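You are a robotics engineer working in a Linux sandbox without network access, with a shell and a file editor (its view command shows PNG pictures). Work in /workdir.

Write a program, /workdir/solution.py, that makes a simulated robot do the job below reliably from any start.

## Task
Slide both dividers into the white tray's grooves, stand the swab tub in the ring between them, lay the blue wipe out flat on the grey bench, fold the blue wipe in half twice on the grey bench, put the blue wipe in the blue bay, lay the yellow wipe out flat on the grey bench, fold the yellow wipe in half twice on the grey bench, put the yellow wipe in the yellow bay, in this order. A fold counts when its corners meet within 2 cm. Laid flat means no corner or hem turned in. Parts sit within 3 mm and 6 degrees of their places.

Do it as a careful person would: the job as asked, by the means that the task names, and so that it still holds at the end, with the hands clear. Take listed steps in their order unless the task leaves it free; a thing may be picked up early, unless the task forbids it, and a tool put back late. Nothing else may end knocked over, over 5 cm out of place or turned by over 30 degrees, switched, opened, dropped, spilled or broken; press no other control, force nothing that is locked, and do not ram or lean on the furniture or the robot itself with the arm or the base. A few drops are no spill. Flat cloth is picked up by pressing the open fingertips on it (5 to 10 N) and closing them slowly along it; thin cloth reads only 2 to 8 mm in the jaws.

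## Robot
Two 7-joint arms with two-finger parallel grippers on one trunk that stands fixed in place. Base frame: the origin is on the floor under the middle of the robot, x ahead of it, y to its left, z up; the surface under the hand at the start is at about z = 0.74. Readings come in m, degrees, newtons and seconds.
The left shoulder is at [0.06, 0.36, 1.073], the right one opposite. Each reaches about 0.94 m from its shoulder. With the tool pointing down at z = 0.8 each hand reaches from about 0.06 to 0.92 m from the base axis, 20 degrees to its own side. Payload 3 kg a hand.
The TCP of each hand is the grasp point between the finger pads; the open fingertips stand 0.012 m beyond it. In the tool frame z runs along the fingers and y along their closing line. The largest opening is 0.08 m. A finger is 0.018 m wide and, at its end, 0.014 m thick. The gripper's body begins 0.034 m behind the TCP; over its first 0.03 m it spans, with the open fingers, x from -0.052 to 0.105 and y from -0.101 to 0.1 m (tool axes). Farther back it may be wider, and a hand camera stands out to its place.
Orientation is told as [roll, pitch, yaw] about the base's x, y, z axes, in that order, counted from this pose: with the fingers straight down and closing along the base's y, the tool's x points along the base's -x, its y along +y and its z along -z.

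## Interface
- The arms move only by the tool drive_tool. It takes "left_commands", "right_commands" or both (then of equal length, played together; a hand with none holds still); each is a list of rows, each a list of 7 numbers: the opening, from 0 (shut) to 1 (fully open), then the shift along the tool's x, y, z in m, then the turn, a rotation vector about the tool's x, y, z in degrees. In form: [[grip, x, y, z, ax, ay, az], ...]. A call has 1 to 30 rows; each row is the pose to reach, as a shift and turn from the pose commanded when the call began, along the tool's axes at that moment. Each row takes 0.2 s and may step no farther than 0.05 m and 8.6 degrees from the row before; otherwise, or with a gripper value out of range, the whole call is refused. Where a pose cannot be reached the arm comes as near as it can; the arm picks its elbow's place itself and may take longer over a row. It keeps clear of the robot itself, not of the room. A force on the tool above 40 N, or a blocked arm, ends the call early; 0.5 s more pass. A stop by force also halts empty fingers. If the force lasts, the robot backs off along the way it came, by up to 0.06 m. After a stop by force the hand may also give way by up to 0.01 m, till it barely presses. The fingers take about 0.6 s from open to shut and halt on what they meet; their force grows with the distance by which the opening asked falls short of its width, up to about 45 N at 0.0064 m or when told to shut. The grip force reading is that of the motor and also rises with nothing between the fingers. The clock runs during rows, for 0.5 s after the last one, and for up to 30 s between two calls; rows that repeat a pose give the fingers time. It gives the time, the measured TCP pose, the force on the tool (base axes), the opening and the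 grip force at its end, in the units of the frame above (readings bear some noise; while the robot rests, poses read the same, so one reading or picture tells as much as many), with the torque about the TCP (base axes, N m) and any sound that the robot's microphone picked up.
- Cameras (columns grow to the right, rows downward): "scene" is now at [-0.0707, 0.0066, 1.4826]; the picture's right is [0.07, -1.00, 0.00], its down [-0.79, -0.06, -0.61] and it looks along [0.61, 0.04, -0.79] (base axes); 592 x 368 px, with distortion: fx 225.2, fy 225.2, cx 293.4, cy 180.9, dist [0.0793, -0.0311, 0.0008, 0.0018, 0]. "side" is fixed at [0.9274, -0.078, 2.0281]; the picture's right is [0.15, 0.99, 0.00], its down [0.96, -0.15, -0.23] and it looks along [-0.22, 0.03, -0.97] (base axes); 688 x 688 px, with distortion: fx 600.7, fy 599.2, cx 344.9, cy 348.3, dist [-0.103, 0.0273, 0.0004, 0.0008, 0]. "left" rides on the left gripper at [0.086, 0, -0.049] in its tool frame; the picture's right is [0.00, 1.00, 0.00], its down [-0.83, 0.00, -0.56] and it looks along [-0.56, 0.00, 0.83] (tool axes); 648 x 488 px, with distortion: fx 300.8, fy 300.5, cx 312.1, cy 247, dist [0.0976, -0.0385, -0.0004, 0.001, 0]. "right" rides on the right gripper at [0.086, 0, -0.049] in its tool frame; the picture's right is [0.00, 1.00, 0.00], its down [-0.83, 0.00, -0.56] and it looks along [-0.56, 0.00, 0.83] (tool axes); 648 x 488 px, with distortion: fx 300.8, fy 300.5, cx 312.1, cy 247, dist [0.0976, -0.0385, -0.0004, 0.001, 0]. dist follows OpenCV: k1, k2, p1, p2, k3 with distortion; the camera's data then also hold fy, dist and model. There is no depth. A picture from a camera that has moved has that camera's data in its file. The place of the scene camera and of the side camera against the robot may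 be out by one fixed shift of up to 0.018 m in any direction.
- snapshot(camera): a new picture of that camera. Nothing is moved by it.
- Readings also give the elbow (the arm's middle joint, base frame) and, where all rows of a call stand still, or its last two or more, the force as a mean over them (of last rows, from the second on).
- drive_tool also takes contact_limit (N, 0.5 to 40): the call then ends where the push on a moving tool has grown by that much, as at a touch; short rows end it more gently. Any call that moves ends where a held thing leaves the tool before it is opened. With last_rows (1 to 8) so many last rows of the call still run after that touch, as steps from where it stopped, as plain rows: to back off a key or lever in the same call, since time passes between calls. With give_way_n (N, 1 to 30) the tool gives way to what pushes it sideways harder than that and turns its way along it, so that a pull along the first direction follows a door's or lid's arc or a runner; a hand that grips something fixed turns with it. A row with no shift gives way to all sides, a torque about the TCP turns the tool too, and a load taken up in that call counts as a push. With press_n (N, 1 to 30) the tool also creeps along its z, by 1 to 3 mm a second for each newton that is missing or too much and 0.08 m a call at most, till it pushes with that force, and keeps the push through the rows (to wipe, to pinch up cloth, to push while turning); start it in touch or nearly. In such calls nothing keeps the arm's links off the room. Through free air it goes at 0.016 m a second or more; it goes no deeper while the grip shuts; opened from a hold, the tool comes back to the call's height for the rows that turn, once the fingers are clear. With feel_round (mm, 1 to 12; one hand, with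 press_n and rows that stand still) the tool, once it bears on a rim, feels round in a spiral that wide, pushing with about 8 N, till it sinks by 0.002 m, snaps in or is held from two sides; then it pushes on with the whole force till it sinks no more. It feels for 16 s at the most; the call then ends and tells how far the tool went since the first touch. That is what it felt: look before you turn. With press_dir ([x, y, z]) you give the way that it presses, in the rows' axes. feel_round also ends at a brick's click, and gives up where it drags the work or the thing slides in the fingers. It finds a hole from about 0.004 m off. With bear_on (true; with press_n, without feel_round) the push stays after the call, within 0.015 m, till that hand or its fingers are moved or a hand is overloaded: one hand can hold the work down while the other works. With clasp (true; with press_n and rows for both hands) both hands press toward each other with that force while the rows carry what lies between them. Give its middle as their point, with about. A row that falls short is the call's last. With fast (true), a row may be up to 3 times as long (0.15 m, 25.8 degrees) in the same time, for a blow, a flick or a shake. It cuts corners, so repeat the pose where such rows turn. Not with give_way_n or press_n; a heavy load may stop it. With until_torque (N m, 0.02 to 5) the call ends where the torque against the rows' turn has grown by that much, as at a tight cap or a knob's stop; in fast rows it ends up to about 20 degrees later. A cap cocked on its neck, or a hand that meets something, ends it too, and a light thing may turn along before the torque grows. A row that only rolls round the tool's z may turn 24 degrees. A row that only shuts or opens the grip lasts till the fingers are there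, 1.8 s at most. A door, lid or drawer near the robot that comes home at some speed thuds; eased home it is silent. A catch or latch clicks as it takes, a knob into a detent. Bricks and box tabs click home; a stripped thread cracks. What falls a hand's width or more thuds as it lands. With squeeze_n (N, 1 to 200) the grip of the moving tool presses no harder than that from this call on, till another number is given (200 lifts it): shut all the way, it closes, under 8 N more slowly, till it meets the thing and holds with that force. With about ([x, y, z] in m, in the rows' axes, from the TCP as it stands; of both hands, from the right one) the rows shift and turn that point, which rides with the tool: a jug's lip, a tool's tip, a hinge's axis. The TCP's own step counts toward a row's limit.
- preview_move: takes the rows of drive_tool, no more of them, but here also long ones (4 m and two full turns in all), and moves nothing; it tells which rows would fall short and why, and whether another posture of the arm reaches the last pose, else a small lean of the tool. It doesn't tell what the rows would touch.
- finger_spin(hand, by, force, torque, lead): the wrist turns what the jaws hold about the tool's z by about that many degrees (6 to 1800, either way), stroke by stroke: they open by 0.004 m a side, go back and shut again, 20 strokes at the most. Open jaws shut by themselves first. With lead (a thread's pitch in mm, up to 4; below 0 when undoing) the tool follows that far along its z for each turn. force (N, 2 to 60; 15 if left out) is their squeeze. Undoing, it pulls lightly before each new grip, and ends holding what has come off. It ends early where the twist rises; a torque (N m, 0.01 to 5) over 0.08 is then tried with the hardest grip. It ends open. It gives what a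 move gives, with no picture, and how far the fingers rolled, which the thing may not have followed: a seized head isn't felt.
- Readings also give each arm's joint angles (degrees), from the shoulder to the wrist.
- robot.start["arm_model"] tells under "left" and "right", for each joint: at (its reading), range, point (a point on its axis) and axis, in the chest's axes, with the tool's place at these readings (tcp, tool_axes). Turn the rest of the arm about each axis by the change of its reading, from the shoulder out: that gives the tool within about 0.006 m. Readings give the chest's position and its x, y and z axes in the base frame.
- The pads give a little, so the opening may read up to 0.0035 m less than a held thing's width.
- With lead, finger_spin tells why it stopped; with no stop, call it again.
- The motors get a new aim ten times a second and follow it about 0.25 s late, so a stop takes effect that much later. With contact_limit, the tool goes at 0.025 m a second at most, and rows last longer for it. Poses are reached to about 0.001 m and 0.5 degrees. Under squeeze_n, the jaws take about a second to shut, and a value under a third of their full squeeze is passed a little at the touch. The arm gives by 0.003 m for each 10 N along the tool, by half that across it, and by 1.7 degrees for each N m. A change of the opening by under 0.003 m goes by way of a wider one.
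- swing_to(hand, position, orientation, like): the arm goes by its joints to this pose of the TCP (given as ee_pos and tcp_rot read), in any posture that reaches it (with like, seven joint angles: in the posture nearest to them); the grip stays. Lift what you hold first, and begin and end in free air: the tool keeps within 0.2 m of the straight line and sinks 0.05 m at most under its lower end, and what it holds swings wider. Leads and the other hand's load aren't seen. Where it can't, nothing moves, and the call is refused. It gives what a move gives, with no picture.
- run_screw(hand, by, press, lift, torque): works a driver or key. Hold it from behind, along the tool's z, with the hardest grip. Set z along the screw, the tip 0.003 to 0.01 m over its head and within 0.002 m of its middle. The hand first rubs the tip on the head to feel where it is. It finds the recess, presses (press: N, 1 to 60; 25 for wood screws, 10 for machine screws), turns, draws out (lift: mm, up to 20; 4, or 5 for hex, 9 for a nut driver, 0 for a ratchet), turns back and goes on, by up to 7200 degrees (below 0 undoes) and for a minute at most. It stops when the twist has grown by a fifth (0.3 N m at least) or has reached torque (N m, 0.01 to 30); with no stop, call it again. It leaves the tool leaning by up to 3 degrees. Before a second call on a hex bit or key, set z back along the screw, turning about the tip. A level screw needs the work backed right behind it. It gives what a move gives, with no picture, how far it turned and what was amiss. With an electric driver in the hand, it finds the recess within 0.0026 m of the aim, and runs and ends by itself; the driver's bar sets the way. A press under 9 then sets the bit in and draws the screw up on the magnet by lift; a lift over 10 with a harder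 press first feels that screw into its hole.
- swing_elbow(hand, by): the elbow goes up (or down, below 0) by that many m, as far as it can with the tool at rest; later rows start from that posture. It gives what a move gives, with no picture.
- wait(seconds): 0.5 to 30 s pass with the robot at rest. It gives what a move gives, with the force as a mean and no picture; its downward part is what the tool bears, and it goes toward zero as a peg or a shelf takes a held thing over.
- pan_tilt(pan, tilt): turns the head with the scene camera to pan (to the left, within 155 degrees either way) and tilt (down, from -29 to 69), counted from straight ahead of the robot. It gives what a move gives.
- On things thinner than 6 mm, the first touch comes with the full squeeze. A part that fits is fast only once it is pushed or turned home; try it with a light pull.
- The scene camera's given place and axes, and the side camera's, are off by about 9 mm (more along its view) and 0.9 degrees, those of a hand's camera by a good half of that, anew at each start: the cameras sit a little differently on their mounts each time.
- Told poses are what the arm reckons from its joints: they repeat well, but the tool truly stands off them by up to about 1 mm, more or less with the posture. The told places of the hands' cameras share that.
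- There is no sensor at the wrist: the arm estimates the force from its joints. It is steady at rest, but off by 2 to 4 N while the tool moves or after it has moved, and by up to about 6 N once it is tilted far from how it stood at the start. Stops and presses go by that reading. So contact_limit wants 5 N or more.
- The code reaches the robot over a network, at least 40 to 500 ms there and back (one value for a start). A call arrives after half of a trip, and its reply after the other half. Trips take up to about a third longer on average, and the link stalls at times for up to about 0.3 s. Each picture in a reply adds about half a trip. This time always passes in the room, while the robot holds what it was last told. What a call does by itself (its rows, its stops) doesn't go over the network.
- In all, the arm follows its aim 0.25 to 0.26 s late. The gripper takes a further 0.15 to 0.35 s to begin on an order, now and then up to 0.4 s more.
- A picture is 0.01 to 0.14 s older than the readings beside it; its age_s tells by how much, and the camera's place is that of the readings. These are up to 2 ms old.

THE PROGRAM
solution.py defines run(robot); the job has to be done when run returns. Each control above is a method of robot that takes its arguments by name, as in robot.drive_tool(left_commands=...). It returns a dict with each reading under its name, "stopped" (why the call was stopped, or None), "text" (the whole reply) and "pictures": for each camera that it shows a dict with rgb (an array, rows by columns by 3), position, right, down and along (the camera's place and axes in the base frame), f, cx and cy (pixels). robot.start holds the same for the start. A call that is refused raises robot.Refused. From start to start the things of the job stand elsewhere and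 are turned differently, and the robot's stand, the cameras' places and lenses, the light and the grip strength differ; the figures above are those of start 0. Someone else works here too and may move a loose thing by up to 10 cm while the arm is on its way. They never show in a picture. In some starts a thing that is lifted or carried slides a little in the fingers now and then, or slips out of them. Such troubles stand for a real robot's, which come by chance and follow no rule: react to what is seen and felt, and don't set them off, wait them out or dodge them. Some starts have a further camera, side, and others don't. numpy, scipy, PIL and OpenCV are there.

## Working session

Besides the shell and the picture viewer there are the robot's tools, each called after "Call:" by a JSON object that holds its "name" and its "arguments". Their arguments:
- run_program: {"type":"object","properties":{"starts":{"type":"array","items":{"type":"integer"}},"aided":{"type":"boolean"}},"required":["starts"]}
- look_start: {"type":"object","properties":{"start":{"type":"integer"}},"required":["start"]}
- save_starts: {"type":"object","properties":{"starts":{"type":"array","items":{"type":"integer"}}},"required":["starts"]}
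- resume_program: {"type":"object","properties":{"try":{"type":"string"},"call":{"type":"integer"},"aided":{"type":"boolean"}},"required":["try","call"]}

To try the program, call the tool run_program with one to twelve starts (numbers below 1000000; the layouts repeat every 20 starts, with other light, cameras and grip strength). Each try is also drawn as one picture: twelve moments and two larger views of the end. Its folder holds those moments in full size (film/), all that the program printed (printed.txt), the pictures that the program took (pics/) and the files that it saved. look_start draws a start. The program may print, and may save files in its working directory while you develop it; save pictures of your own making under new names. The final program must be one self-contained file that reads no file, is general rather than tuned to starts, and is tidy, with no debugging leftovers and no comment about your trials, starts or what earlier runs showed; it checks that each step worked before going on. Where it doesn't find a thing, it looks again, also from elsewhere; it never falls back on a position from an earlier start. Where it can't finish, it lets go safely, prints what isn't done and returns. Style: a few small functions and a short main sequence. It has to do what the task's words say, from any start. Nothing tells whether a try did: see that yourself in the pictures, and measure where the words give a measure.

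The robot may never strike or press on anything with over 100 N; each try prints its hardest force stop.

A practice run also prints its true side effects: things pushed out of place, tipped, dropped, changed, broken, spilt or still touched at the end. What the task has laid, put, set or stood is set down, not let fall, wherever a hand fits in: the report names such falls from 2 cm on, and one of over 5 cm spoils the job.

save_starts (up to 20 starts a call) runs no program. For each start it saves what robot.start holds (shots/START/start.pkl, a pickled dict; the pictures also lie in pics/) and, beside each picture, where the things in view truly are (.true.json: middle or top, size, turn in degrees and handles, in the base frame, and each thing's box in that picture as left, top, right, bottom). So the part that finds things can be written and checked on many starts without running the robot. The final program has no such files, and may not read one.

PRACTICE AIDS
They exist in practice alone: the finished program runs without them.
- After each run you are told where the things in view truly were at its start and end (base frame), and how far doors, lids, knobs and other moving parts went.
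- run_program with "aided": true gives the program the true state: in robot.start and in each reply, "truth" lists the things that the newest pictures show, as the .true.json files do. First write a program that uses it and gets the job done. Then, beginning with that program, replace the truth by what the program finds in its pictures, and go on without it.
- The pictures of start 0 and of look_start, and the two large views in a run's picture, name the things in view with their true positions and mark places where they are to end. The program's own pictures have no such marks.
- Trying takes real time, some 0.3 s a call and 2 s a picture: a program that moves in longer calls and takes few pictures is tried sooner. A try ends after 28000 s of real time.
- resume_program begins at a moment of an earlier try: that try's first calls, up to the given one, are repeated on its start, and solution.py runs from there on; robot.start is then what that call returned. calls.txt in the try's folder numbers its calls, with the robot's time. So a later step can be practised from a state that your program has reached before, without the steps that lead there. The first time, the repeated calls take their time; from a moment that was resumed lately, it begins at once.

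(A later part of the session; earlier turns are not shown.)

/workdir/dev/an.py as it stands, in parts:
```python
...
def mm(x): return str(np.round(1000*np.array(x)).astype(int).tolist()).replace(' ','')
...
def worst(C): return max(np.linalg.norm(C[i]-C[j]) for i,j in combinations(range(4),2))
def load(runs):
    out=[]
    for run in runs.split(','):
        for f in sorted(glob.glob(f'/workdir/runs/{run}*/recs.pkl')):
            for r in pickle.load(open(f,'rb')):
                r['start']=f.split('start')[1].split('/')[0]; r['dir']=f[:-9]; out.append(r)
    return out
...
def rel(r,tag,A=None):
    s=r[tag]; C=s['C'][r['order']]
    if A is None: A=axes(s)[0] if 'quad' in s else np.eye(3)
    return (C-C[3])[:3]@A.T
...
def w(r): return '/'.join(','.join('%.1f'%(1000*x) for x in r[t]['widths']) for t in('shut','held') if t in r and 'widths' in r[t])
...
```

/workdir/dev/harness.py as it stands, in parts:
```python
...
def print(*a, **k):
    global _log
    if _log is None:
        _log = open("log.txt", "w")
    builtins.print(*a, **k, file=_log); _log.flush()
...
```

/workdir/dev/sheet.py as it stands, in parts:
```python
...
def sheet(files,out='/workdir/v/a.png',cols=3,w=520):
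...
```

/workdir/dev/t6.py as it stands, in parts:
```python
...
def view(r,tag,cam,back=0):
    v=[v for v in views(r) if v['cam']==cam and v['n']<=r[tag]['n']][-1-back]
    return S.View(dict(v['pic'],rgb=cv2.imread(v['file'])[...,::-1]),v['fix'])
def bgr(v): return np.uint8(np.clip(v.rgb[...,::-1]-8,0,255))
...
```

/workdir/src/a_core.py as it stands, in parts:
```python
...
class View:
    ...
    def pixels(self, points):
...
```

```bash
cd /workdir/dev; cat x_sd.py | head -80; cat steps.py; cat > t10.py <<'E'
from an import *
R=load(sys.argv[1])
for r in R:
    if r['kind'] in('hop','bay') and r.get('order') and 'post' in r and 'C' in r['post'] and 'off' in r:
        o=[]
        for t in ('pre','shut','held','down','open','off','post'):
            if t in r and 'C' in r[t]:
                A=np.array([r[t]['back'],np.cross(r[t]['back'],[0,0,1]),[0,0,1]])
                x=rel(r,t,A)
                o.append(f"{t[:2]}{int(1000*x[:,0].mean())}/{int(1000*x[:,2].mean())}/W{int(round(1000*worst(r[t]['C'])))}")
        print(r['start'],r['cycle'],r['kind'],'bot',r['order'][3],w(r),*o)
E
python3 t10.py 049
```

```text
def spread3(rig):
    t = true("yellow wipe")[0]; C, m = np.array(t["own_corners"]), np.array(t["centre"])
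    P = {}
    for h, i in (("left", 2), ("right", 3)):
        d = unit(at_height(m - C[i], 0))
        P[h] = tool(C[i] + 0.022 * d, heading(d))
    pinch(rig, P)
    rig.follow({h: [shifted(rig.pose(h), 0.26 * UP)] for h in HANDS})
    def at(x, z, half=0.106):
        return {h: tool([x, 0.03 + SIDE[h] * half, z], -45 * SIDE[h]) for h in HANDS}
    both(rig, [at(0.6, 1.01)])
    both(rig, [at(0.58, 0.97), at(0.45, 0.82), at(0.38, 0.77), at(0.32, 0.757), at(0.32, 0.7525)], step=0.025)
    rig.grip(HANDS, 0.04, 2)
    both(rig, [at(0.30, 0.753, 0.126)], step=0.005)
    rise(rig, 0.04)

def unfurl(rig, u, opening, shift, rows=6):
    cmds = {h + "_commands": [row(opening * t, rig.pose(h), shifted(rig.pose(h), u * t * shift)) for t in [*np.linspace(0, 1, rows + 1)[1:], 1]] for h in HANDS}
    rig.state = rig.robot.drive_tool(**cmds)
    rig.opening = {h: opening for h in HANDS}

def drape(rig, edge, half, theta, lean, theta2, hem, opening, m, zp, zl, target, still):
    """edge: middle of the end to take; hem: where the other end is to lie"""
    pinch(rig, pair(edge - (m + opening / 2) * axis(theta), half, theta, lean), opening, zp, rows=5)
    L = 0.245 - m - opening
    u = axis(theta2)
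    def at(s, z):
        return pair(hem + s * u + (0.754 + z) * UP, half, theta2, lean)
    both(rig, [pair(at_height(edge - 0.08 * axis(theta), 0.77 + L), half, theta, lean)] + [pair(hem + 0.03 * u + (0.77 + L) * UP, half, t, lean) for t in np.linspace(theta, theta2, 4)[2:]], step=0.03)
    vecs("hang")
    both(rig, [at(0.02, L - 0.01), at(-0.6 * L, 0.25 * L), at(-L, 0.008)], step=0.02)
    b, th = target("laid", theta2)
    c0 = (rig.place("left") + rig.place("right")) / 2
    r = 0.1225 - m - opening
    def goal(b, th):
        return at_height(b - (m + opening * (1 if still else 0.5)) * axis(th), 0)
    g = goal(b, th); c0 = at_height(c0, 0)
    both(rig, [pair(c0 + t * (g - c0) + (0.758 + z) * UP, half, theta2 + t * (th - theta2), lean) for t, z in ((0.15, 0.55 * r), (0.5, 0.75 * r), (0.85, 0.55 * r), (1.04, 0.02))], step=0.02)
    b, _ = target("over", theta2)
    g = goal(b, th)
    both(rig, [pair(g + zl * UP, half, th, lean)], step=0.006)
    rig.look("right")
    f = [rig.state[h + "_force"][2] for h in HANDS]
    unfurl(rig, axis(th), opening, opening / 2 if still else 0)
    note("unfurl F", f, [rig.state[h + "_force"][2] for h in HANDS])
    rise(rig, 0.07)
    rig.look("right")

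def target1(tag, theta):
    C, _ = vecs(tag); print(C)
    return (C[2] + C[3]) / 2, heading(C[2] - C[3]) - 90

def experiment(rig):
    k = [0, 2, 3, 4, 7].index(layout(rig))
    spread3(rig)
    C, m = vecs("flat")
    drape(rig, (C[0] + C[1]) / 2, gap(C[0], C[1]) / 2 - 0.014, heading(C[1] - C[0]) - 90, 0, -75, np.array([0.45, -0.04, 0]), 0.04, 0.018, 0.7515, 0.753, target1, k % 2 == 0)
    C, m = vecs("fold1")
    theta = heading(C[1] + C[2] - C[0] - C[3])
    stack = (C[1] + C[2]) / 2
    both(rig, [pair([0.48, 0.03, 0.83], 0.1, t, 3) for t in (-45, -15, theta)])
    op = 0.06
    def target2(tag, th):
        C, _ = vecs(tag)
        b = at_height((C[0] + C[3]) / 2, 0)
        v = at_height(rig.place("right"), 0) - 0.015 * axis(th + 90) - (op + 0.018) * axis(th)
        if tag == "laid":
            target2.th = th + 2 * wrap(heading(b - v) - th)
            note("skew", round(target2.th - th, 1))
        return b + 0.065 * axis(target2.th + 90), target2.th
    drape(rig, stack + 0.065 * axis(theta + 90), 0.05, theta, 6, 10, np.array([0.53, 0.03, 0]), op, 0.018, 0.7515, 0.755, target2, k % 2 == 0)
    rig.follow({"left": [tool([0.55, 0.2, 0.85], -70), tool([0.6, 0.3, 0.95], -30)], "right": [tool([0.45, 0.0, 0.85], 70), tool([0.45, 0.02, 0.87], 30)]})
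    view_from(rig, "right", [0.47, 0.03])
    vecs("fold2"); square_of("yellow")
import sys; sys.path.insert(0,'/workdir/dev')
from an import *
import os
who=os.environ.get('WHO','').split()
for r in load(sys.argv[1]):
    if r['kind'] in sys.argv[2:] and (not who or f"{r['start']}.{r['cycle']}" in who):
        print(r['start'],r['cycle'],r['kind'],par(r),w(r))
        for t,s in r.items():
            if isinstance(s,dict) and 'C' in s and r['order'] and worst(s['C'])<0.15:
                b=s.get('back',way(180)); A=np.array([b,np.cross(b,[0,0,1]),[0,0,1]])
                C=s['C'][r['order']]; R=(C-C[3])[:3]@A.T
                print('  ',t,s['n'],'d',mm(R[:,0]),'e',mm(R[:,1]),'z',mm(R[:,2]),'W',mm(worst(C)),'top',mm(s['top']-.74),'ob',mm(A@(C[3]-s['poses']['right'][:3,3])))
124 0 hop bot 1 5.6/5.6 pr0/6/W24 sh2/23/W33 he3/23/W34 do3/23/W34 op3/41/W56 of10/21/W34 po-1/6/W19
124 0 bay bot 1 6.8/6.8 pr-2/6/W19 sh3/17/W26 he2/18/W27 do2/17/W27 op-4/21/W29 of-3/16/W26 po-3/7/W21
124 1 hop bot 1 6.4/6.4 pr3/3/W12 sh2/17/W24 he4/20/W26 do5/20/W26 op-6/24/W57 of0/8/W14 po0/5/W11Traceback (most recent call last):
  File "/workdir/dev/t10.py", line 8, in <module>
    A=np.array([r[t]['back'],np.cross(r[t]['back'],[0,0,1]),[0,0,1]])
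                ~~~~^^^^^^^^
KeyError: 'back'
```

```bash
cd /workdir/dev; sed -i "s/if t in r and 'C' in r\[t\]:/if t in r and 'C' in r[t] and 'back' in r[t]:/" t10.py; python3 t10.py 048,049
```

```text
124 0 hop bot 1 5.6/5.6 pr0/6/W24 sh2/23/W33 he3/23/W34 do3/23/W34 op3/41/W56 of10/21/W34 po-1/6/W19
124 0 bay bot 1 6.8/6.8 pr-2/6/W19 sh3/17/W26 he2/18/W27 do2/17/W27 op-4/21/W29 of-3/16/W26 po-3/7/W21
124 1 hop bot 1 6.4/6.4 pr3/3/W12 sh2/17/W24 he4/20/W26 do5/20/W26 op-6/24/W57 of0/8/W14 po0/5/W11
124 1 bay bot 1 7.2,2.0/6.4 pr0/5/W11 he7/20/W23 do7/21/W24 op-3/28/W40 of1/15/W20 po-1/5/W9
125 0 hop bot 3 5.0/5.0 pr3/2/W21 sh9/12/W25 he8/12/W25 do8/12/W25 op0/17/W26 of0/14/W20 po0/7/W12
125 0 bay bot 3 5.3/5.3 pr0/7/W12 sh9/14/W26 he8/13/W26 do8/13/W27 op0/22/W32 of-1/18/W28 po0/9/W18
125 1 hop bot 1 5.6/5.6 pr7/3/W20 sh5/16/W26 he5/17/W27 do6/17/W27 op0/15/W21 of0/14/W19 po1/9/W13
125 1 bay bot 1 2.4,1.9/6.1 pr2/9/W13 he8/18/W29 do11/22/W37 op1/15/W19 of1/15/W19 po1/9/W15
126 0 hop bot 3 3.4/3.4 pr1/2/W27 sh7/4/W14 he7/5/W15 do7/4/W14 op6/7/W16 of14/4/W25 po10/2/W23
126 0 bay bot 3 4.8/4.8 pr10/2/W23 sh13/8/W19 he13/9/W20 do13/10/W20 op11/7/W17 of16/4/W26 po10/1/W19
126 1 hop bot 1 6.1/6.1 pr0/3/W5 sh-1/22/W29 he-1/23/W30 do-1/22/W30 op4/11/W21 of3/9/W18 po-3/6/W11
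126 1 bay bot 1 2.4,2.4/6.1 pr-3/6/W11 he0/20/W27 do-1/22/W33 op0/26/W39 of3/10/W18 po-4/7/W12
129 0 hop bot 1 5.8/5.8 pr1/3/W20 sh5/10/W19 he5/10/W19 do4/10/W19 op-4/32/W51 of0/15/W22 po1/6/W13
129 0 bay bot 1 6.1/6.1 pr0/6/W13 sh7/19/W29 he8/19/W31 do10/19/W31 op0/22/W53 of3/10/W20 po1/5/W14
129 1 hop bot 1 4.3/4.3 pr3/2/W19 sh-1/19/W24 he0/22/W27 do0/22/W27 op1/25/W29 of-1/8/W18 po0/8/W18
129 1 hop bot 1 5.8/5.8 pr-2/8/W18 sh4/23/W32 he4/24/W33 do4/24/W33 op0/31/W37 of-1/15/W18 po-4/9/W17
129 1 hop bot 1 8.6,4.2/6.7 pr-4/9/W17 he2/21/W27 do2/21/W27 op-8/32/W37 of-3/16/W20 po-4/9/W17
135 0 hop bot 1 5.4/5.4 pr2/2/W21 sh1/15/W30 he2/15/W30 do2/16/W31 op-5/33/W53 of-2/14/W26 po-1/7/W14
135 0 bay bot 1 6.1/6.1 pr-1/7/W14 sh5/15/W28 he5/15/W28 do5/15/W28 op-3/27/W44 of0/18/W29 po0/7/W14
135 1 hop bot 1 5.0/5.0 pr1/3/W9 sh-1/10/W19 he1/19/W28 do1/18/W27 op-9/26/W41 of-5/5/W17 po-2/4/W12
135 1 bay bot 1 2.2,2.2/5.4 pr-2/4/W12 he0/10/W18 do2/12/W17 op3/20/W34 of6/11/W19 po-2/5/W12
140 0 hop bot 2 2.6/2.5 pr0/3/W32 sh0/5/W10 he0/5/W10 do0/4/W11 op-9/15/W23 of0/3/W25 po2/3/W29
140 0 hop bot 2 3.4/3.4 pr0/3/W29 sh0/0/W8 he0/0/W9 do0/0/W9 op1/1/W28 of2/0/W26 po3/3/W31
140 0 hop bot 2 2.2,2.8/3.4 pr2/3/W31 he0/0/W9 do0/0/W8 op3/0/W21 of3/0/W22 po7/0/W33
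140 0 hop bot 1 3.7/3.7 pr0/5/W8 sh1/21/W27 he0/24/W34 do1/22/W30 op6/32/W48 of8/15/W24 po0/8/W12
140 0 bay bot 1 4.7/4.7 pr0/8/W12 sh6/16/W30 he6/17/W29 do4/17/W28 op-4/27/W34 of-4/19/W29 po-3/8/W13
154 0 hop bot 3 5.6/5.6 pr6/3/W18 sh7/13/W28 he7/13/W27 do7/12/W26 op0/16/W29 of2/13/W20 po1/7/W12
154 0 bay bot 3 6.3/5.9 pr2/7/W12 sh8/21/W32 he7/21/W33 do11/22/W35 op-2/35/W57 of0/13/W21 po0/6/W11
154 1 hop bot 1 5.3/5.3 pr1/2/W7 sh0/10/W22 he0/12/W24 do0/13/W25 op-1/13/W25 of0/9/W17 po0/6/W10
154 1 bay bot 1 2.1,2.1/5.9 pr0/6/W10 he1/10/W21 do2/12/W23 op3/4/W17 of5/3/W17 po2/3/W11
154 2 hop bot 3 4.9/4.9 pr4/0/W24 sh5/14/W18 he7/21/W25 do7/21/W25 op5/15/W23 of2/9/W15 po2/4/W17
154 2 bay bot 3 4.9/4.9 pr2/4/W17 sh3/14/W29 he3/14/W29 do4/12/W29 op0/20/W34 of2/5/W13 po0/2/W11
156 0 hop bot 0 5.7/5.7 pr-1/3/W14 sh-2/12/W16 he-1/12/W16 do-2/12/W16 op-2/8/W11 of-2/8/W11 po-1/4/W7
156 0 bay bot 0 6.3/6.3 pr-1/4/W7 sh-2/13/W20 he-3/13/W20 do-5/12/W22 op-2/19/W35 of0/8/W13 po0/4/W9
156 1 hop bot 1 6.3/6.3 pr0/3/W7 sh-3/12/W19 he-3/13/W19 do-3/13/W19 op-1/17/W32 of-1/12/W22 po-4/5/W9
156 1 bay bot 1 2.9,2.3/6.3 pr-4/5/W9 he-1/6/W31 do-2/9/W33 op6/25/W44 of6/14/W29 po-4/5/W12
157 0 hop bot 2 4.9/4.9 pr-1/4/W16 sh-2/7/W21 he-2/7/W20 do-2/7/W20 op-5/11/W23 of-2/4/W12 po-1/3/W7
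157 0 bay bot 2 6.5/6.5 pr-1/3/W7 sh-3/12/W24 he-3/12/W24 do-4/13/W25 op3/15/W24 of4/13/W20 po15/2/W20
157 1 hop bot 1 6.5/6.1 pr5/2/W22 sh3/16/W29 he3/16/W30 do3/16/W29 op0/19/W39 of0/9/W18 po1/4/W14
157 1 bay bot 1 2.3,2.3/6.1 pr1/4/W14 he7/11/W26 do6/14/W28 op1/13/W24 of2/10/W19 po2/4/W12
158 0 hop bot 0 6.2/6.2 pr-2/4/W14 sh-4/15/W21 he-4/14/W20 do-4/14/W20 op0/9/W14 of0/10/W15 po0/5/W8
158 0 bay bot 0 6.7/6.5 pr0/5/W8 sh0/7/W20 he0/6/W20 do2/4/W16 op0/14/W22 of2/10/W22 po1/3/W15
158 1 hop bot 1 6.2/6.0 pr3/3/W5 sh3/13/W18 he3/16/W21 do3/16/W21 op11/18/W33 of12/11/W26 po30/1/W32
158 1 hop bot 1 6.5/6.5 pr30/1/W32 sh33/8/W38 he34/14/W41 do34/14/W41 op23/2/W31 of24/1/W31 po31/1/W33
158 1 hop bot 1 7.0/7.0 pr32/1/W33 sh35/9/W39 he34/11/W40 do33/11/W39 op28/6/W33 of28/6/W33 po34/1/W40
158 1 bay bot 1 2.2,2.2/7.0 pr32/1/W40 he31/10/W35 do32/12/W38 op31/4/W35 of32/3/W35 po31/1/W35
159 0 hop bot 2 3.4/3.4 pr0/3/W28 sh-1/6/W14 he-2/7/W14 do-1/6/W14 op4/4/W15 of12/1/W29 po18/1/W32
159 0 hop bot 2 3.9/3.9 pr19/1/W32 sh13/2/W25 he12/2/W24 do12/3/W25 op17/1/W31 of20/1/W35 po26/0/W48
159 0 hop bot 2 2.1,2.0/3.5 pr27/0/W48 he-21/160/W167 do21/25/W41 op14/5/W41 of14/5/W41 po20/0/W53
159 0 hop bot 3 4.1/4.1 pr3/8/W25 sh6/20/W27 he5/20/W27 do6/20/W27 op2/18/W22 of-2/18/W25 po-1/8/W18
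159 0 bay bot 3 6.2/6.2 pr-1/8/W18 sh0/22/W28 he0/23/W29 do1/23/W29 op4/27/W42 of3/20/W35 po7/5/W16
162 0 hop bot 1 5.3/5.3 pr3/2/W21 sh10/24/W33 he9/26/W36 do9/25/W35 op-3/19/W26 of0/15/W23 po0/2/W17
162 0 bay bot 1 6.2/6.0 pr1/2/W17 sh8/21/W33 he8/22/W34 do9/22/W33 op0/19/W27 of3/10/W18 po1/2/W16
162 1 hop bot 1 6.7/6.7 pr1/3/W7 sh-1/20/W25 he0/20/W25 do0/21/W25 op-3/28/W42 of-2/11/W15 po-1/7/W9
162 1 bay bot 1 1.6,2.3/6.9 pr-1/7/W9 he4/15/W25 do4/17/W28 op8/24/W40 of4/6/W19 po1/4/W9
162 2 hop bot 3 5.1/5.1 pr-5/5/W32 sh-5/19/W31 he-4/19/W31 do-4/18/W29 op-7/26/W48 of-6/22/W35 po-7/8/W30
162 2 hop bot 3 4.6/4.6 pr-8/8/W30 sh-5/17/W25 he-5/17/W25 do-5/16/W25 op-10/22/W33 of-8/16/W27 po-8/7/W25
162 2 bay bot 3 7.1/6.9 pr-8/7/W25 sh-5/9/W24 he-6/10/W24 do-5/10/W24 op0/12/W22 of0/12/W22 po-7/5/W22
```

```bash
cd /workdir/dev; python3 an.py 049 F1 F2; WHO="124.0 162.2 158.1 157.0" python3 steps.py 049 hop bay
```

```text
== F1
124.0  w2.4,2.4 pre [[-6,4],[-2,4]] -> [[12,13],[3,5]] W20 top14
124.1  w2.4,2.4 pre [[1,-1],[-4,0]] -> [[2,0],[1,4]] W5 top13
125.0  w2.1,1.9 pre [[1,4],[1,8]] -> [[5,4],[4,7]] W10 top14
125.1  w3.4,2.1 pre [[-7,10],[0,9]] -> [[-5,9],[1,11]] W11 top10
126.0  w2.0,2.0 pre [[-1,8],[3,3]] -> [[3,3],[4,5]] W7 top13
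126.1  w2.4,2.4 pre [[-4,7],[1,4]] -> [[3,1],[2,3]] W4 top12
129.0  w2.2,2.2 pre [[1,4],[-6,-3]] -> [[2,5],[3,5]] W7 top19
129.1  w2.2,2.1 pre [[2,-1],[-7,-2]] -> [[3,1],[1,5]] W7 top12
135.0  w2.2,2.2 pre [[-8,8],[-2,5]] -> [[0,4],[2,5]] W6 top13
135.1  w2.2,2.5 pre [[-3,2],[-4,2]] -> [[1,0],[1,4]] W5 top13
135.2  w2.2,2.2 pre [[-4,4],[-4,-2]] -> - 
140.0  w2.2,2.2 pre [[3,-2],[-2,-4]] -> [[3,-3],[3,-1]] W5 top10
140.0  w1.4,2.2 pre [[1,3],[-4,0]] -> [[2,2],[4,5]] W6 top22
140.0  w2.2,2.0 pre [[5,-8],[-2,-2]] -> [[5,-2],[3,0]] W7 top12
140.1  w2.2,2.2 pre [[-1,0],[-3,-8]] -> [[4,-2],[5,-4]] W6 top13
154.0  w2.1,2.1 pre [[2,4],[-9,-1]] -> [[3,4],[1,6]] W9 top16
154.1  w2.1,2.1 pre [[3,-3],[-5,-3]] -> [[3,-2],[2,5]] W6 top13
154.2  w2.1,2.1 pre [[1,0],[-6,2]] -> [[1,1],[2,6]] W6 top13
156.0  w2.1,2.1 pre [[-6,-2],[2,-3]] -> [[3,-4],[4,-2]] W6 top12
156.1  w2.3,2.3 pre [[-6,4],[-2,3]] -> [[2,0],[1,2]] W5 top13
157.0  w2.3,2.3 pre [[-1,0],[-4,-7]] -> [[4,-3],[3,0]] W6 top14
157.1  w2.3,2.3 pre [[1,2],[-8,-1]] -> [[2,2],[2,7]] W8 top12
158.0  w1.9,2.4 pre [[2,-11],[-2,-6]] -> [[2,-10],[2,-2]] W11 top10
158.1  w2.2,2.2 pre [[-1,0],[-5,0]] -> [[2,0],[1,4]] W5 top13
159.0  w2.0,1.0 pre [[3,-3],[-11,-3]] -> [[242,25],[239,35]] W243 top12
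159.0  w2.0,2.1 pre [[-1,-7],[-7,-10]] -> [[1,-6],[1,-4]] W7 top13
159.0  w2.5,3.6 pre [[4,-1],[-7,-3]] -> [[1,1],[6,4]] W12 top22
159.0  w2.0,2.1 pre [[2,-2],[-5,-3]] -> [[1,-1],[0,4]] W16 top17
162.0  w2.3,2.3 pre [[5,3],[-5,-1]] -> [[4,3],[-1,3]] W5 top10
162.1  w2.3,2.3 pre [[2,-2],[-3,-3]] -> [[3,-2],[2,3]] W5 top11
162.2  w2.3,1.8 pre [[4,13],[-7,-6]] -> [[16,11],[4,0]] W20 top15
== F2
124.0  w4.4,4.4 pre [[-2,1],[-19,9]] hang[12,7,19] -> d[13,6,21] e[-7,-22,-11] z[12,3,3] W24 top23 [126,125,124,130]
124.1  w4.8,4.0 pre [[2,-1],[-2,-1]] hang[5,8,7] -> d[5,10,7] e[0,-5,-1] z[5,3,2] W12 top17 [125,124,126,128]
125.0  w3.9,3.6 pre [[6,-1],[-5,-2]] hang[14,18,20] -> d[14,17,18] e[-7,-12,-10] z[6,2,0] W21 top25 [132,126,125,128]
125.1  w4.3,4.6 pre [[10,5],[-10,-1]] hang[15,19,19] -> d[13,17,19] e[-3,-6,-5] z[4,3,2] W20 top22 [125,124,124,130]
126.0  w9.9,4.1 pre [[3,0],[-5,-2]] hang[3,4,14] -> d[2,2,18] e[3,-1,-18] z[5,1,0] W27 top21 [127,125,126,136]
126.1  w4.4,3.7 pre [[1,-1],[-3,-1]] hang[5,5,5] -> d[2,1,3] e[-1,-3,1] z[5,3,2] W5 top17 [125,123,126,121]
129.0  w4.6,4.2 pre [[1,-1],[-9,-3]] hang[11,12,15] -> d[6,6,15] e[-2,-6,-13] z[8,1,1] W20 top23 [125,126,127,131]
129.1  w3.8,3.4 pre [[1,-1],[-5,-1]] hang[1,2,17] -> d[-1,1,16] e[4,0,-5] z[3,3,2] W19 top19 [126,122,128,136]
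135.0  w4.3,3.6 pre [[2,2],[-6,-1]] hang[14,16,19] -> d[12,14,18] e[-9,-12,-10] z[6,2,0] W21 top22 [129,124,125,127]
135.1  w4.3,3.6 pre [[3,-1],[0,-1]] hang[5,2,10] -> d[1,-1,8] e[1,0,-1] z[5,3,2] W9 top17 [124,124,126,124]
140.0  w3.4,4.3 pre [[0,0],[4,-1]] hang[-2,24,2] -> d[2,23,-1] e[-4,-22,-3] z[7,0,3] W32 top24 [128,118,123,149]
140.0  w4.4,3.4 pre [[0,-3],[2,-2]] hang[2,8,3] -> d[0,3,3] e[2,-2,-3] z[8,6,3] W8 top20 [127,120,126,125]
154.0  w4.2,3.8 pre [[5,2],[-5,1]] hang[12,16,18] -> d[13,15,16] e[-4,-9,-5] z[7,2,0] W18 top21 [128,124,126,130]
154.1  w4.6,3.8 pre [[3,2],[0,4]] hang[-1,7,7] -> d[0,4,2] e[3,-3,1] z[3,3,2] W7 top16 [126,125,126,122]
154.2  w5.3,4.9 pre [[4,1],[-4,1]] hang[13,16,17] -> d[15,17,20] e[-9,-11,-12] z[2,1,-4] W24 top22 [128,127,120,129]
156.0  w4.8,4.2 pre [[-5,-1],[2,-3]] hang[-12,3,3] -> d[-7,5,3] e[2,-5,-5] z[6,3,2] W14 top22 [126,125,125,128]
156.1  w4.6,3.8 pre [[2,-1],[0,-1]] hang[4,5,6] -> d[4,3,3] e[-3,-6,1] z[5,3,2] W7 top16 [128,123,123,122]
157.0  w5.7,3.8 pre [[-2,0],[3,-2]] hang[-5,9,8] -> d[-5,8,5] e[-1,-9,-6] z[7,3,3] W16 top25 [126,106,125,131]
157.1  w4.6,4.6 pre [[3,-2],[-5,-2]] hang[17,20,22] -> d[14,19,20] e[-6,-10,-9] z[3,3,1] W22 top24 [128,126,123,125]
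158.0  w5.5,3.8 pre [[-9,1],[2,0]] hang[-13,6,5] -> d[-6,6,4] e[-3,-7,-4] z[8,3,2] W14 top17 [124,124,124,129]
158.1  w4.1,3.6 pre [[3,-2],[-2,-1]] hang[5,7,5] -> d[1,4,5] e[3,0,0] z[4,3,2] W5 top16 [126,124,125,124]
159.0  w9.0,3.4 pre [[-7,1],[5,0]] hang[-2,17,1] -> d[1,22,1] e[-6,-17,-6] z[8,0,2] W28 top20 [127,122,124,142]
159.0  w4.5,3.4 pre [[2,1],[-3,1]] hang[6,21,20] -> d[8,19,19] e[-2,-14,-13] z[12,7,5] W25 top26 [121,126,126,131]
162.0  w7.1,3.9 pre [[2,2],[-3,7]] hang[11,14,16] -> d[13,16,17] e[-7,-13,-7] z[4,3,-1] W21 top27 [127,123,124,126]
162.1  w5.1,5.1 pre [[2,2],[0,3]] hang[-1,3,1] -> d[1,5,2] e[0,-4,2] z[4,3,2] W7 top14 [124,121,123,123]
162.2  w9.9,3.9 pre [[3,6],[-13,14]] hang[11,4,18] -> d[14,8,19] e[-8,-31,-18] z[12,3,2] W32 top29 [125,121,125,123]
124 0 hop depth=26 5.6/5.6
   pre 189 d [4,-12,7] e [-14,-20,-23] z [12,3,3] W 24 top 23 ob [80,-44,-204]
   shut 197 d [8,-11,11] e [-2,0,-3] z [32,20,17] W 33 top 35 ob [6,1,-12]
   held 199 d [8,-10,12] e [0,0,-2] z [33,21,17] W 34 top 196 ob [6,0,-12]
   down 201 d [9,-10,12] e [-1,0,-2] z [33,21,17] W 34 top 56 ob [6,0,-12]
   open 203 d [4,-6,11] e [-6,-13,-13] z [56,34,35] W 56 top 57 ob [6,8,-33]
   off 205 d [16,0,16] e [-10,-17,-15] z [29,16,18] W 34 top 30 ob [61,17,-93]
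   post 210 d [1,-13,6] e [-10,-14,-14] z [11,4,4] W 19 top 13 ob [74,-33,-204]
124 0 bay depth=26 6.8/6.8
   pre 214 d [1,-13,5] e [-10,-13,-14] z [11,4,4] W 19 top 13 ob [84,-42,-203]
   shut 222 d [8,-10,12] e [2,1,-1] z [25,15,12] W 26 top 36 ob [9,-1,-3]
   held 224 d [6,-11,11] e [0,1,-1] z [26,16,12] W 27 top 196 ob [9,-1,-4]
   down 227 d [6,-11,11] e [2,-1,-5] z [26,15,11] W 27 top 59 ob [9,0,-5]
   open 229 d [-2,-18,6] e [-8,-13,-9] z [28,19,17] W 29 top 41 ob [23,11,-31]
   off 231 d [0,-17,6] e [-6,-14,-9] z [23,13,12] W 26 top 29 ob [80,14,-89]
   post 236 d [-1,-14,6] e [-9,-14,-11] z [12,6,5] W 21 top 17 ob [43,-21,-205]
157 0 hop depth=26 4.9/4.9
   pre 209 d [-4,0,-1] e [3,-12,-8] z [7,3,3] W 16 top 25 ob [84,-53,-203]
   shut 219 d [-6,1,-1] e [-8,-4,-2] z [18,4,0] W 21 top 35 ob [14,2,4]
   held 221 d [-6,1,-1] e [-8,-3,-1] z [17,4,0] W 20 top 196 ob [14,1,4]
   down 223 d [-6,1,-1] e [-8,-2,-1] z [17,4,0] W 20 top 57 ob [15,1,4]
   open 225 d [-7,-5,-5] e [-7,-5,1] z [21,12,2] W 23 top 38 ob [22,0,-23]
   off 227 d [-3,-2,-1] e [-3,-1,-3] z [11,3,0] W 12 top 24 ob [79,0,-88]
   post 232 d [-3,-1,-1] e [-1,-4,-4] z [6,2,1] W 7 top 24 ob [75,-51,-203]
157 0 bay depth=26 6.5/6.5
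   pre 236 d [-3,-1,-1] e [-2,-4,-4] z [6,2,1] W 7 top 24 ob [91,-53,-203]
   shut 244 d [-7,-3,-1] e [-8,-14,-7] z [21,15,1] W 24 top 36 ob [18,3,-1]
   held 246 d [-7,-3,-2] e [-8,-14,-6] z [21,14,1] W 24 top 198 ob [18,3,-1]
   down 249 d [-8,-2,-2] e [-4,-12,-6] z [24,15,1] W 25 top 61 ob [16,3,-1]
   open 251 d [1,6,3] e [10,3,6] z [22,18,7] W 24 top 39 ob [16,-14,-31]
   off 253 d [4,6,3] e [6,4,7] z [19,15,7] W 20 top 38 ob [73,-14,-89]
   post 258 d [16,16,15] e [11,10,8] z [5,3,0] W 20 top 36 ob [29,-52,-205]
158 1 hop depth=26 6.2/6.0
   pre 302 d [3,3,3] e [1,-3,-4] z [4,3,2] W 5 top 16 ob [82,-54,-204]
   shut 310 d [3,3,4] e [6,4,-1] z [17,15,8] W 18 top 34 ob [17,-3,-11]
   held 312 d [4,3,5] e [3,3,-2] z [20,18,11] W 21 top 195 ob [16,-2,-15]
   down 314 d [4,4,4] e [4,2,-3] z [20,18,11] W 21 top 56 ob [16,-1,-15]
   open 316 d [11,12,11] e [11,9,18] z [29,22,5] W 33 top 47 ob [9,-2,-33]
   off 318 d [13,13,10] e [16,12,17] z [16,16,1] W 26 top 39 ob [64,-2,-94]
   post 323 d [30,30,30] e [8,8,9] z [3,1,0] W 32 top 25 ob [56,-46,-204]
158 1 hop depth=26 6.5/6.5
   pre 323 d [30,30,31] e [8,7,9] z [3,1,0] W 32 top 25 ob [56,-46,-204]
   shut 333 d [35,35,33] e [3,0,0] z [16,10,0] W 38 top 37 ob [-10,0,-11]
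   held 335 d [35,35,33] e [5,2,2] z [22,16,5] W 41 top 197 ob [-11,-1,-18]
   down 337 d [35,35,33] e [4,2,1] z [22,15,5] W 41 top 57 ob [-10,-1,-18]
   open 339 d [21,26,23] e [10,5,21] z [4,2,0] W 31 top 36 ob [4,6,-33]
   off 341 d [24,25,23] e [10,6,21] z [4,1,0] W 31 top 34 ob [60,6,-93]
   post 346 d [32,33,30] e [6,4,14] z [3,0,0] W 33 top 22 ob [54,-45,-203]
158 1 hop depth=26 7.0/7.0
   pre 346 d [32,33,31] e [3,0,11] z [3,0,0] W 33 top 22 ob [49,-51,-203]
   shut 354 d [35,37,33] e [8,-2,1] z [16,11,1] W 39 top 36 ob [-12,2,-12]
   held 356 d [35,37,31] e [8,-1,1] z [18,13,3] W 40 top 196 ob [-12,0,-15]
   down 358 d [34,36,31] e [7,-2,0] z [18,13,2] W 39 top 56 ob [-11,1,-14]
   open 360 d [29,32,25] e [2,-4,11] z [10,8,1] W 33 top 34 ob [2,11,-32]
   off 362 d [30,32,25] e [1,-4,11] z [10,8,1] W 33 top 33 ob [56,10,-94]
   post 367 d [34,36,34] e [-13,-16,-7] z [3,0,0] W 40 top 19 ob [54,-27,-204]
158 1 bay depth=26 2.2,2.2/7.0
   pre 371 d [32,34,33] e [-17,-21,-11] z [3,0,0] W 40 top 19 ob [50,-31,-204]
   shut 465 d [10,20,20] e [0,0,6] z [8,6,3] W 21 top 21 ob [67,100,-16]
   held 381 d [31,32,32] e [3,1,-2] z [16,13,3] W 35 top 196 ob [-11,1,-13]
   down 384 d [30,35,34] e [2,1,-1] z [17,15,4] W 38 top 60 ob [-14,-1,-13]
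   open 386 d [28,34,33] e [-4,-7,4] z [7,5,1] W 35 top 39 ob [-4,16,-34]
   off 388 d [30,34,33] e [-5,-8,3] z [5,4,0] W 35 top 36 ob [50,16,-88]
   post 393 d [30,32,33] e [-11,-15,-9] z [3,1,0] W 35 top 24 ob [21,58,-207]
162 2 hop depth=26 5.1/5.1
   pre 494 d [3,-18,-1] e [-16,-26,-26] z [12,3,2] W 32 top 29 ob [80,-43,-203]
   shut 502 d [5,-19,-3] e [-5,-1,-1] z [30,16,12] W 31 top 34 ob [11,2,-8]
   held 504 d [5,-19,-2] e [-5,-1,-1] z [30,16,12] W 31 top 196 ob [11,2,-8]
   down 506 d [6,-19,-2] e [-4,-1,-1] z [28,16,11] W 29 top 57 ob [11,1,-8]
   open 508 d [-6,-21,4] e [-19,-16,-15] z [44,21,14] W 48 top 58 ob [14,19,-20]
   off 510 d [-1,-18,1] e [-12,-11,-13] z [33,16,17] W 35 top 34 ob [79,20,-93]
   post 515 d [-1,-20,-1] e [-18,-21,-20] z [12,6,6] W 30 top 27 ob [81,-25,-203]
162 2 hop depth=26 4.6/4.6
   pre 515 d [-2,-21,-2] e [-18,-20,-20] z [12,6,6] W 30 top 27 ob [80,-29,-203]
   shut 525 d [3,-18,-1] e [-2,0,-1] z [20,18,13] W 25 top 35 ob [10,1,-8]
   held 527 d [3,-18,-1] e [-1,0,-1] z [21,18,13] W 25 top 196 ob [10,1,-9]
   down 529 d [4,-18,-2] e [-2,-1,-2] z [20,17,13] W 25 top 54 ob [10,2,-8]
   open 531 d [-5,-23,-3] e [-13,-4,-1] z [30,22,15] W 33 top 39 ob [20,8,-32]
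   off 533 d [-1,-21,-2] e [-11,-6,-5] z [19,17,12] W 27 top 29 ob [78,9,-94]
   post 538 d [-3,-21,-3] e [-14,-11,-7] z [9,7,6] W 25 top 22 ob [79,-40,-203]
162 2 bay depth=26 7.1/6.9
   pre 542 d [-2,-20,-2] e [-14,-13,-7] z [9,7,6] W 25 top 22 ob [93,-41,-204]
   shut 550 d [1,-19,1] e [-8,-6,-8] z [11,13,3] W 24 top 37 ob [20,7,-3]
   held 552 d [0,-20,0] e [-6,-4,-6] z [12,14,4] W 24 top 196 ob [20,4,-3]
   down 555 d [4,-20,0] e [-6,-4,-6] z [14,13,4] W 24 top 56 ob [18,3,-3]
   open 557 d [8,-12,3] e [1,5,0] z [15,18,4] W 22 top 35 ob [20,-7,-29]
   off 559 d [8,-12,3] e [1,5,0] z [15,18,4] W 22 top 35 ob [75,-8,-90]
   post 564 d [-1,-20,-2] e [-11,-7,-11] z [7,5,4] W 22 top 26 ob [53,38,-203]
```

```bash
cd /workdir/dev; cat t6.py | head -40; cat t9.py; cat sheet.py; ls ../runs/049_start158 ; ls ../runs/049_start158/pics | head -5
```

```text
import sys; sys.path.insert(0,'/workdir/dev'); sys.path.insert(0,'/workdir')
from an import load
import solution as S, pickle, glob, os, cv2, numpy as np
from sheet import sheet
def views(r):
    V=pickle.load(open(r['dir']+'/views.pkl','rb'))
    for cam in ('left','right','scene'):
        fs=sorted(glob.glob(r['dir']+f'/pics/*_{cam}.png'),key=lambda f:int(os.path.basename(f).split('_')[0]))
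        vs=[v for v in V if v['cam']==cam]
        for v,f in zip(vs,fs[-len(vs):]): v['file']=f
    return V
def view(r,tag,cam,back=0):
    v=[v for v in views(r) if v['cam']==cam and v['n']<=r[tag]['n']][-1-back]
    return S.View(dict(v['pic'],rgb=cv2.imread(v['file'])[...,::-1]),v['fix'])
def bgr(v): return np.uint8(np.clip(v.rgb[...,::-1]-8,0,255))
if __name__=='__main__':
    r=[r for r in load(sys.argv[1]) if f"{r['start']}.{r['cycle']}"==sys.argv[2] and r['kind']==sys.argv[3]][0]
    ims=[]
    for cam in ('left','right'):
        v=view(r,'pre',cam); ims+=[bgr(v),cv2.cvtColor(np.uint8(v.cover(r['colour'])*255),cv2.COLOR_GRAY2BGR)]
    sheet(ims,cols=4,w=400)
import sys; sys.path.insert(0,'/workdir/dev')
from an import *
import cv2
rows=[]
for r in load(sys.argv[1]):
    if r['kind'] in sys.argv[2:] and 'post' in r and 'quad' in r['post']:
        s=r['post']; q=s['quad']; C=s['C']
        if r['kind']=='F1':
            if not r['pairs']: continue
            W=max(np.linalg.norm(C[i]-C[j]) for i,j in r['pairs']); q=np.roll(q,-(q@way(45)).argmax(),0)
        else: W=worst(C); q=np.roll(q,-(q@way(135)).argmax(),0)
        sides=np.linalg.norm(q-np.roll(q,-1,0),axis=1)
        st=np.array([cv2.pointPolygonTest(np.float32(q[:,:2]),(float(p[0]),float(p[1])),True) for p in s['rim'][::3]])
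        blunt=np.linalg.norm(q[:,None,:2]-s['rim'],axis=2).min(1)
        rows.append((W,f"{r['start']}.{r['cycle']} {r['kind']} W{mm(W)} {mm(sides)} dg{mm(np.linalg.norm(q[:2]-q[2:],axis=1))} sh{s['share']:.3f} st{mm([st.min(),st.max()])} bl{mm(blunt)}"))
for w,t in sorted(rows): print(t)
import sys,cv2,numpy as np,glob,os
def sheet(files,out='/workdir/v/a.png',cols=3,w=520):
    ims=[]
    for f in files:
        im=cv2.imread(f) if isinstance(f,str) else f
        h=int(round(w*im.shape[0]/im.shape[1]))
        im=cv2.resize(im,(w,h),interpolation=cv2.INTER_AREA if w<im.shape[1] else cv2.INTER_CUBIC)
        if isinstance(f,str): cv2.putText(im,os.path.basename(f)[:-4],(4,16),0,0.5,(0,255,255),1)
        ims.append(im)
    H=max(i.shape[0] for i in ims)
    ims=[cv2.copyMakeBorder(i,0,H-i.shape[0],0,0,cv2.BORDER_CONSTANT) for i in ims]
    cols=min(cols,len(ims))
    while len(ims)%cols: ims.append(ims[0]*0)
    cv2.imwrite(out,np.vstack([np.hstack(ims[i:i+cols]) for i in range(0,len(ims),cols)]))
if __name__=='__main__':
    sheet(sys.argv[3:],cols=int(sys.argv[1]),w=int(sys.argv[2]))
calls.txt
events.txt
film
film.png
log.txt
pics
printed.txt
recs.pkl
solution.py
views.pkl
000_left.json
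000_left.png
000_right.json
000_right.png
000_scene.json
```

```bash
cd /workdir/dev; cat > t11.py <<'E'
from t6 import *
from an import worst
R=[r for r in load(sys.argv[1]) if r['kind'] in sys.argv[2].split(',') and 'post' in r and 'C' in r['post'] and (len(sys.argv)<4 or f"{r['start']}.{r['cycle']}" in sys.argv[3:])]
ims=[]
for r in sorted(R,key=lambda r:-worst(r['post']['C']))[:24]:
    v=view(r,'post','right'); C=r['post']['C']; m=np.median(C,0)
    p=v.pixels(m[None])[0]; im=bgr(v)
    crop=cv2.getRectSubPix(im,(110,110),(float(p[0]),float(p[1])))
    g=np.float32(crop); g=np.uint8(np.clip(g*230/np.percentile(g,99),0,255))
    g=cv2.resize(g,(330,330),interpolation=cv2.INTER_CUBIC)
    for q in (v.pixels(C)-p+55)*3: cv2.circle(g,tuple(np.int32(q)),2,(0,0,255),-1)
    cv2.putText(g,f"{r['start']}.{r['cycle']} {r['kind']} W{1000*worst(C):.0f}",(4,16),0,0.6,(0,0,0),2)
    ims.append(g)
sheet(ims,cols=6,w=260)
E
python3 t11.py 049 bay
```

```text
(no output)
```

View /workdir/v/a.png

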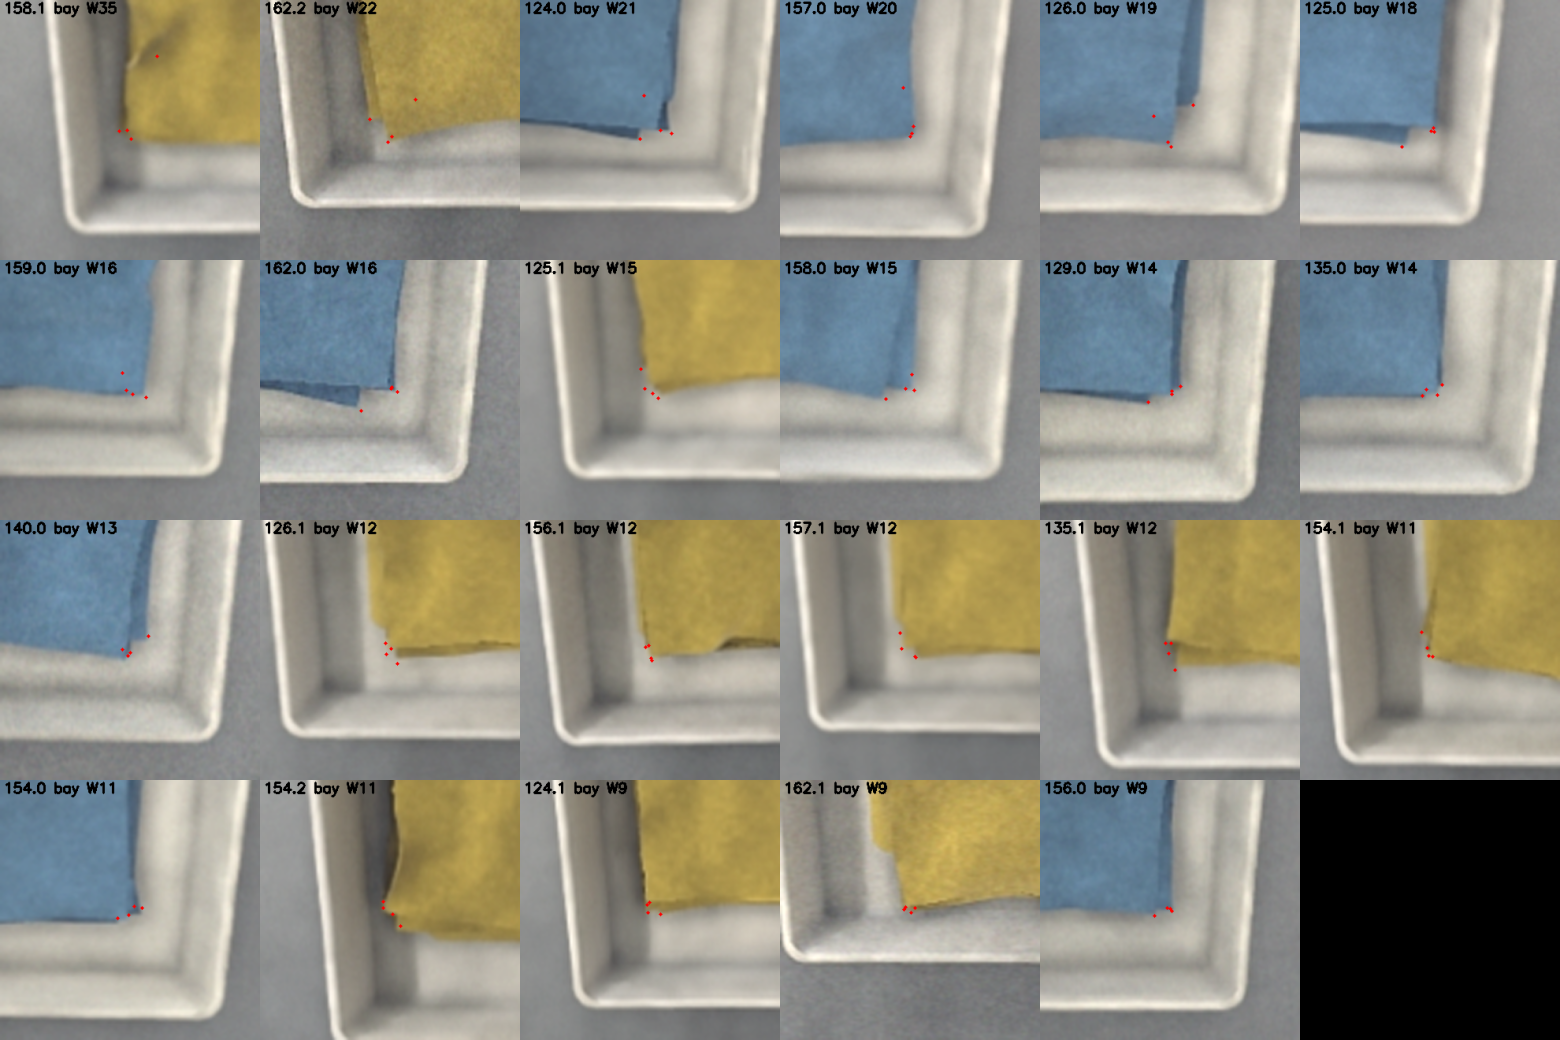

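```bash
cd /workdir/dev; cat > t12.py <<'E'
from t6 import *
from an import worst,mm
R=[r for r in load(sys.argv[1]) if r['kind']=='F1' and 'post' in r and f"{r['start']}.{r['cycle']}" in sys.argv[2:]]
ims=[]
for r in R:
    for tag in ('far','post'):
        v=view(r,tag,'left'); C=r[tag]['C']; m=np.mean(r[tag]['quad'],0)
        print(r['start'],tag,mm(C),r[tag]['open'],r[tag]['top'])
        p=v.pixels(m[None])[0]; im=bgr(v)
        g=np.float32(cv2.getRectSubPix(im,(250,250),(float(p[0]),float(p[1])))); g=np.uint8(np.clip(g*230/np.percentile(g,99),0,255))
        g=cv2.resize(g,(750,750),interpolation=cv2.INTER_CUBIC)
        for q in (v.pixels(C)-p+125)*3: cv2.circle(g,tuple(np.int32(q)),3,(0,0,255),-1)
        ims.append(g)
sheet(ims,cols=4,w=400)
E
python3 t12.py 049 124.0 162.2
```

```text
124 far [[239,-94,746],[479,-112,742],[499,129,747],[259,147,744]] 0.98 0.75
124 post [[463,-116,741],[466,-111,746],[467,131,750],[455,118,741]] 0.49 0.754
162 far [[483,144,741],[247,104,753],[266,-119,743],[506,-98,745]] 0.96 0.753
162 post [[469,121,747],[453,110,741],[442,-123,741],[446,-123,748]] 0.5 0.755
```

View /workdir/v/a.png

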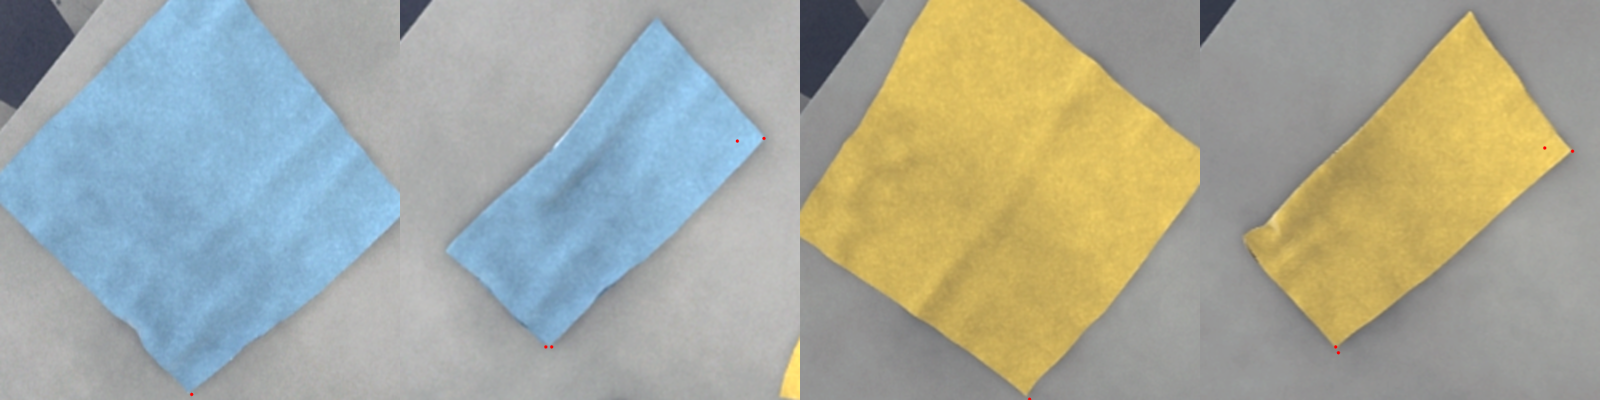

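```bash
cd /workdir/dev; cat > t13.py <<'E'
from an import *
import collections
for run in range(25,50):
    try: R=load('%03d'%run)
    except Exception as e: print(run,e); continue
    G=collections.defaultdict(list)
    for r in R:
        if r['kind'] not in('F1','F2') and 'post' in r and 'C' in r['post'] and 'pre' in r and 'C' in r['pre']:
            G[r['kind']+' '+','.join(r['par'])].append((worst(r['pre']['C']),worst(r['post']['C'])))
    for k,v in G.items(): print(run,k,len(v),mm(np.median(v,0)))
E
python3 t13.py; ls -t x_*.py | head -8; cat x_b6.py
```

```text
33 hop side,depth,off 12 [21,24]
33 F2c depth,iron 2 [247,157]
34 dab depth 15 [19,19]
34 comb side 24 [19,19]
34 hop side,depth 23 [18,21]
35 bay depth,roll 1 [32,8]
37 hop depth,roll,tilt 12 [20,30]
37 bay depth,roll 33 [25,27]
40 around depth,dab 1 [10,11]
41 bay depth,force 1 [10,22]
42 tidy depth,slow 24 [24,16]
42 bay depth,slow 24 [16,39]
43 hop how,depth,at,roll 2 [10,10]
43 hop how,depth 1 [10,10]
44 hop how,depth,at,roll 1 [10,64]
44 hop how,depth 1 [64,84]
45 hop depth,open 22 [20,14]
45 bay depth,open 22 [14,19]
47 hop depth,h 33 [23,21]
47 bay depth,h 21 [15,17]
48 hang how,L,depth,op 194 [199,200]
49 hop depth 35 [21,17]
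49 bay depth 23 [12,14]
x_all.py
x_h1.py
x_b6.py
x_fix.py
x_t.py
x_trial.py
x_r.py
x_b5.py

def cycle(rig, colour, tray, place):
    for attempt in range(3):
        begin("flat")
        shape, place = lay_flat(rig, colour, tray, place), WORK
        rec("post", shape)
        shape = fold_once(rig, colour, tray, shape)
        if not is_even(shape, 1): ev("BAD1"); continue
        shape = fold_again(rig, colour, tray, shape)
        if shape.share > 0.3: ev("BAD2"); continue
        for k in range(2):
            shape = neaten(rig, colour, tray, shape)
            if is_even(shape, 2):
                return put_in_bay(rig, colour, tray, shape)
            ev("BAD3")

def experiment(rig):
    tray = both_calibrated(rig, True)
    for V["cycle"], colour in enumerate(("blue", "yellow", "yellow")):
        V["colour"] = colour
        ev("CYCLE")
        if V["cycle"] == 2:
            if rig.state["clock"] > 750: break
            colour = V["colour"] = pick("blue", "yellow")
            take_back(rig, colour, tray)
        cycle(rig, colour, tray, find_wipe(rig, colour, tray) if V["cycle"] < 2 else WORK)
```

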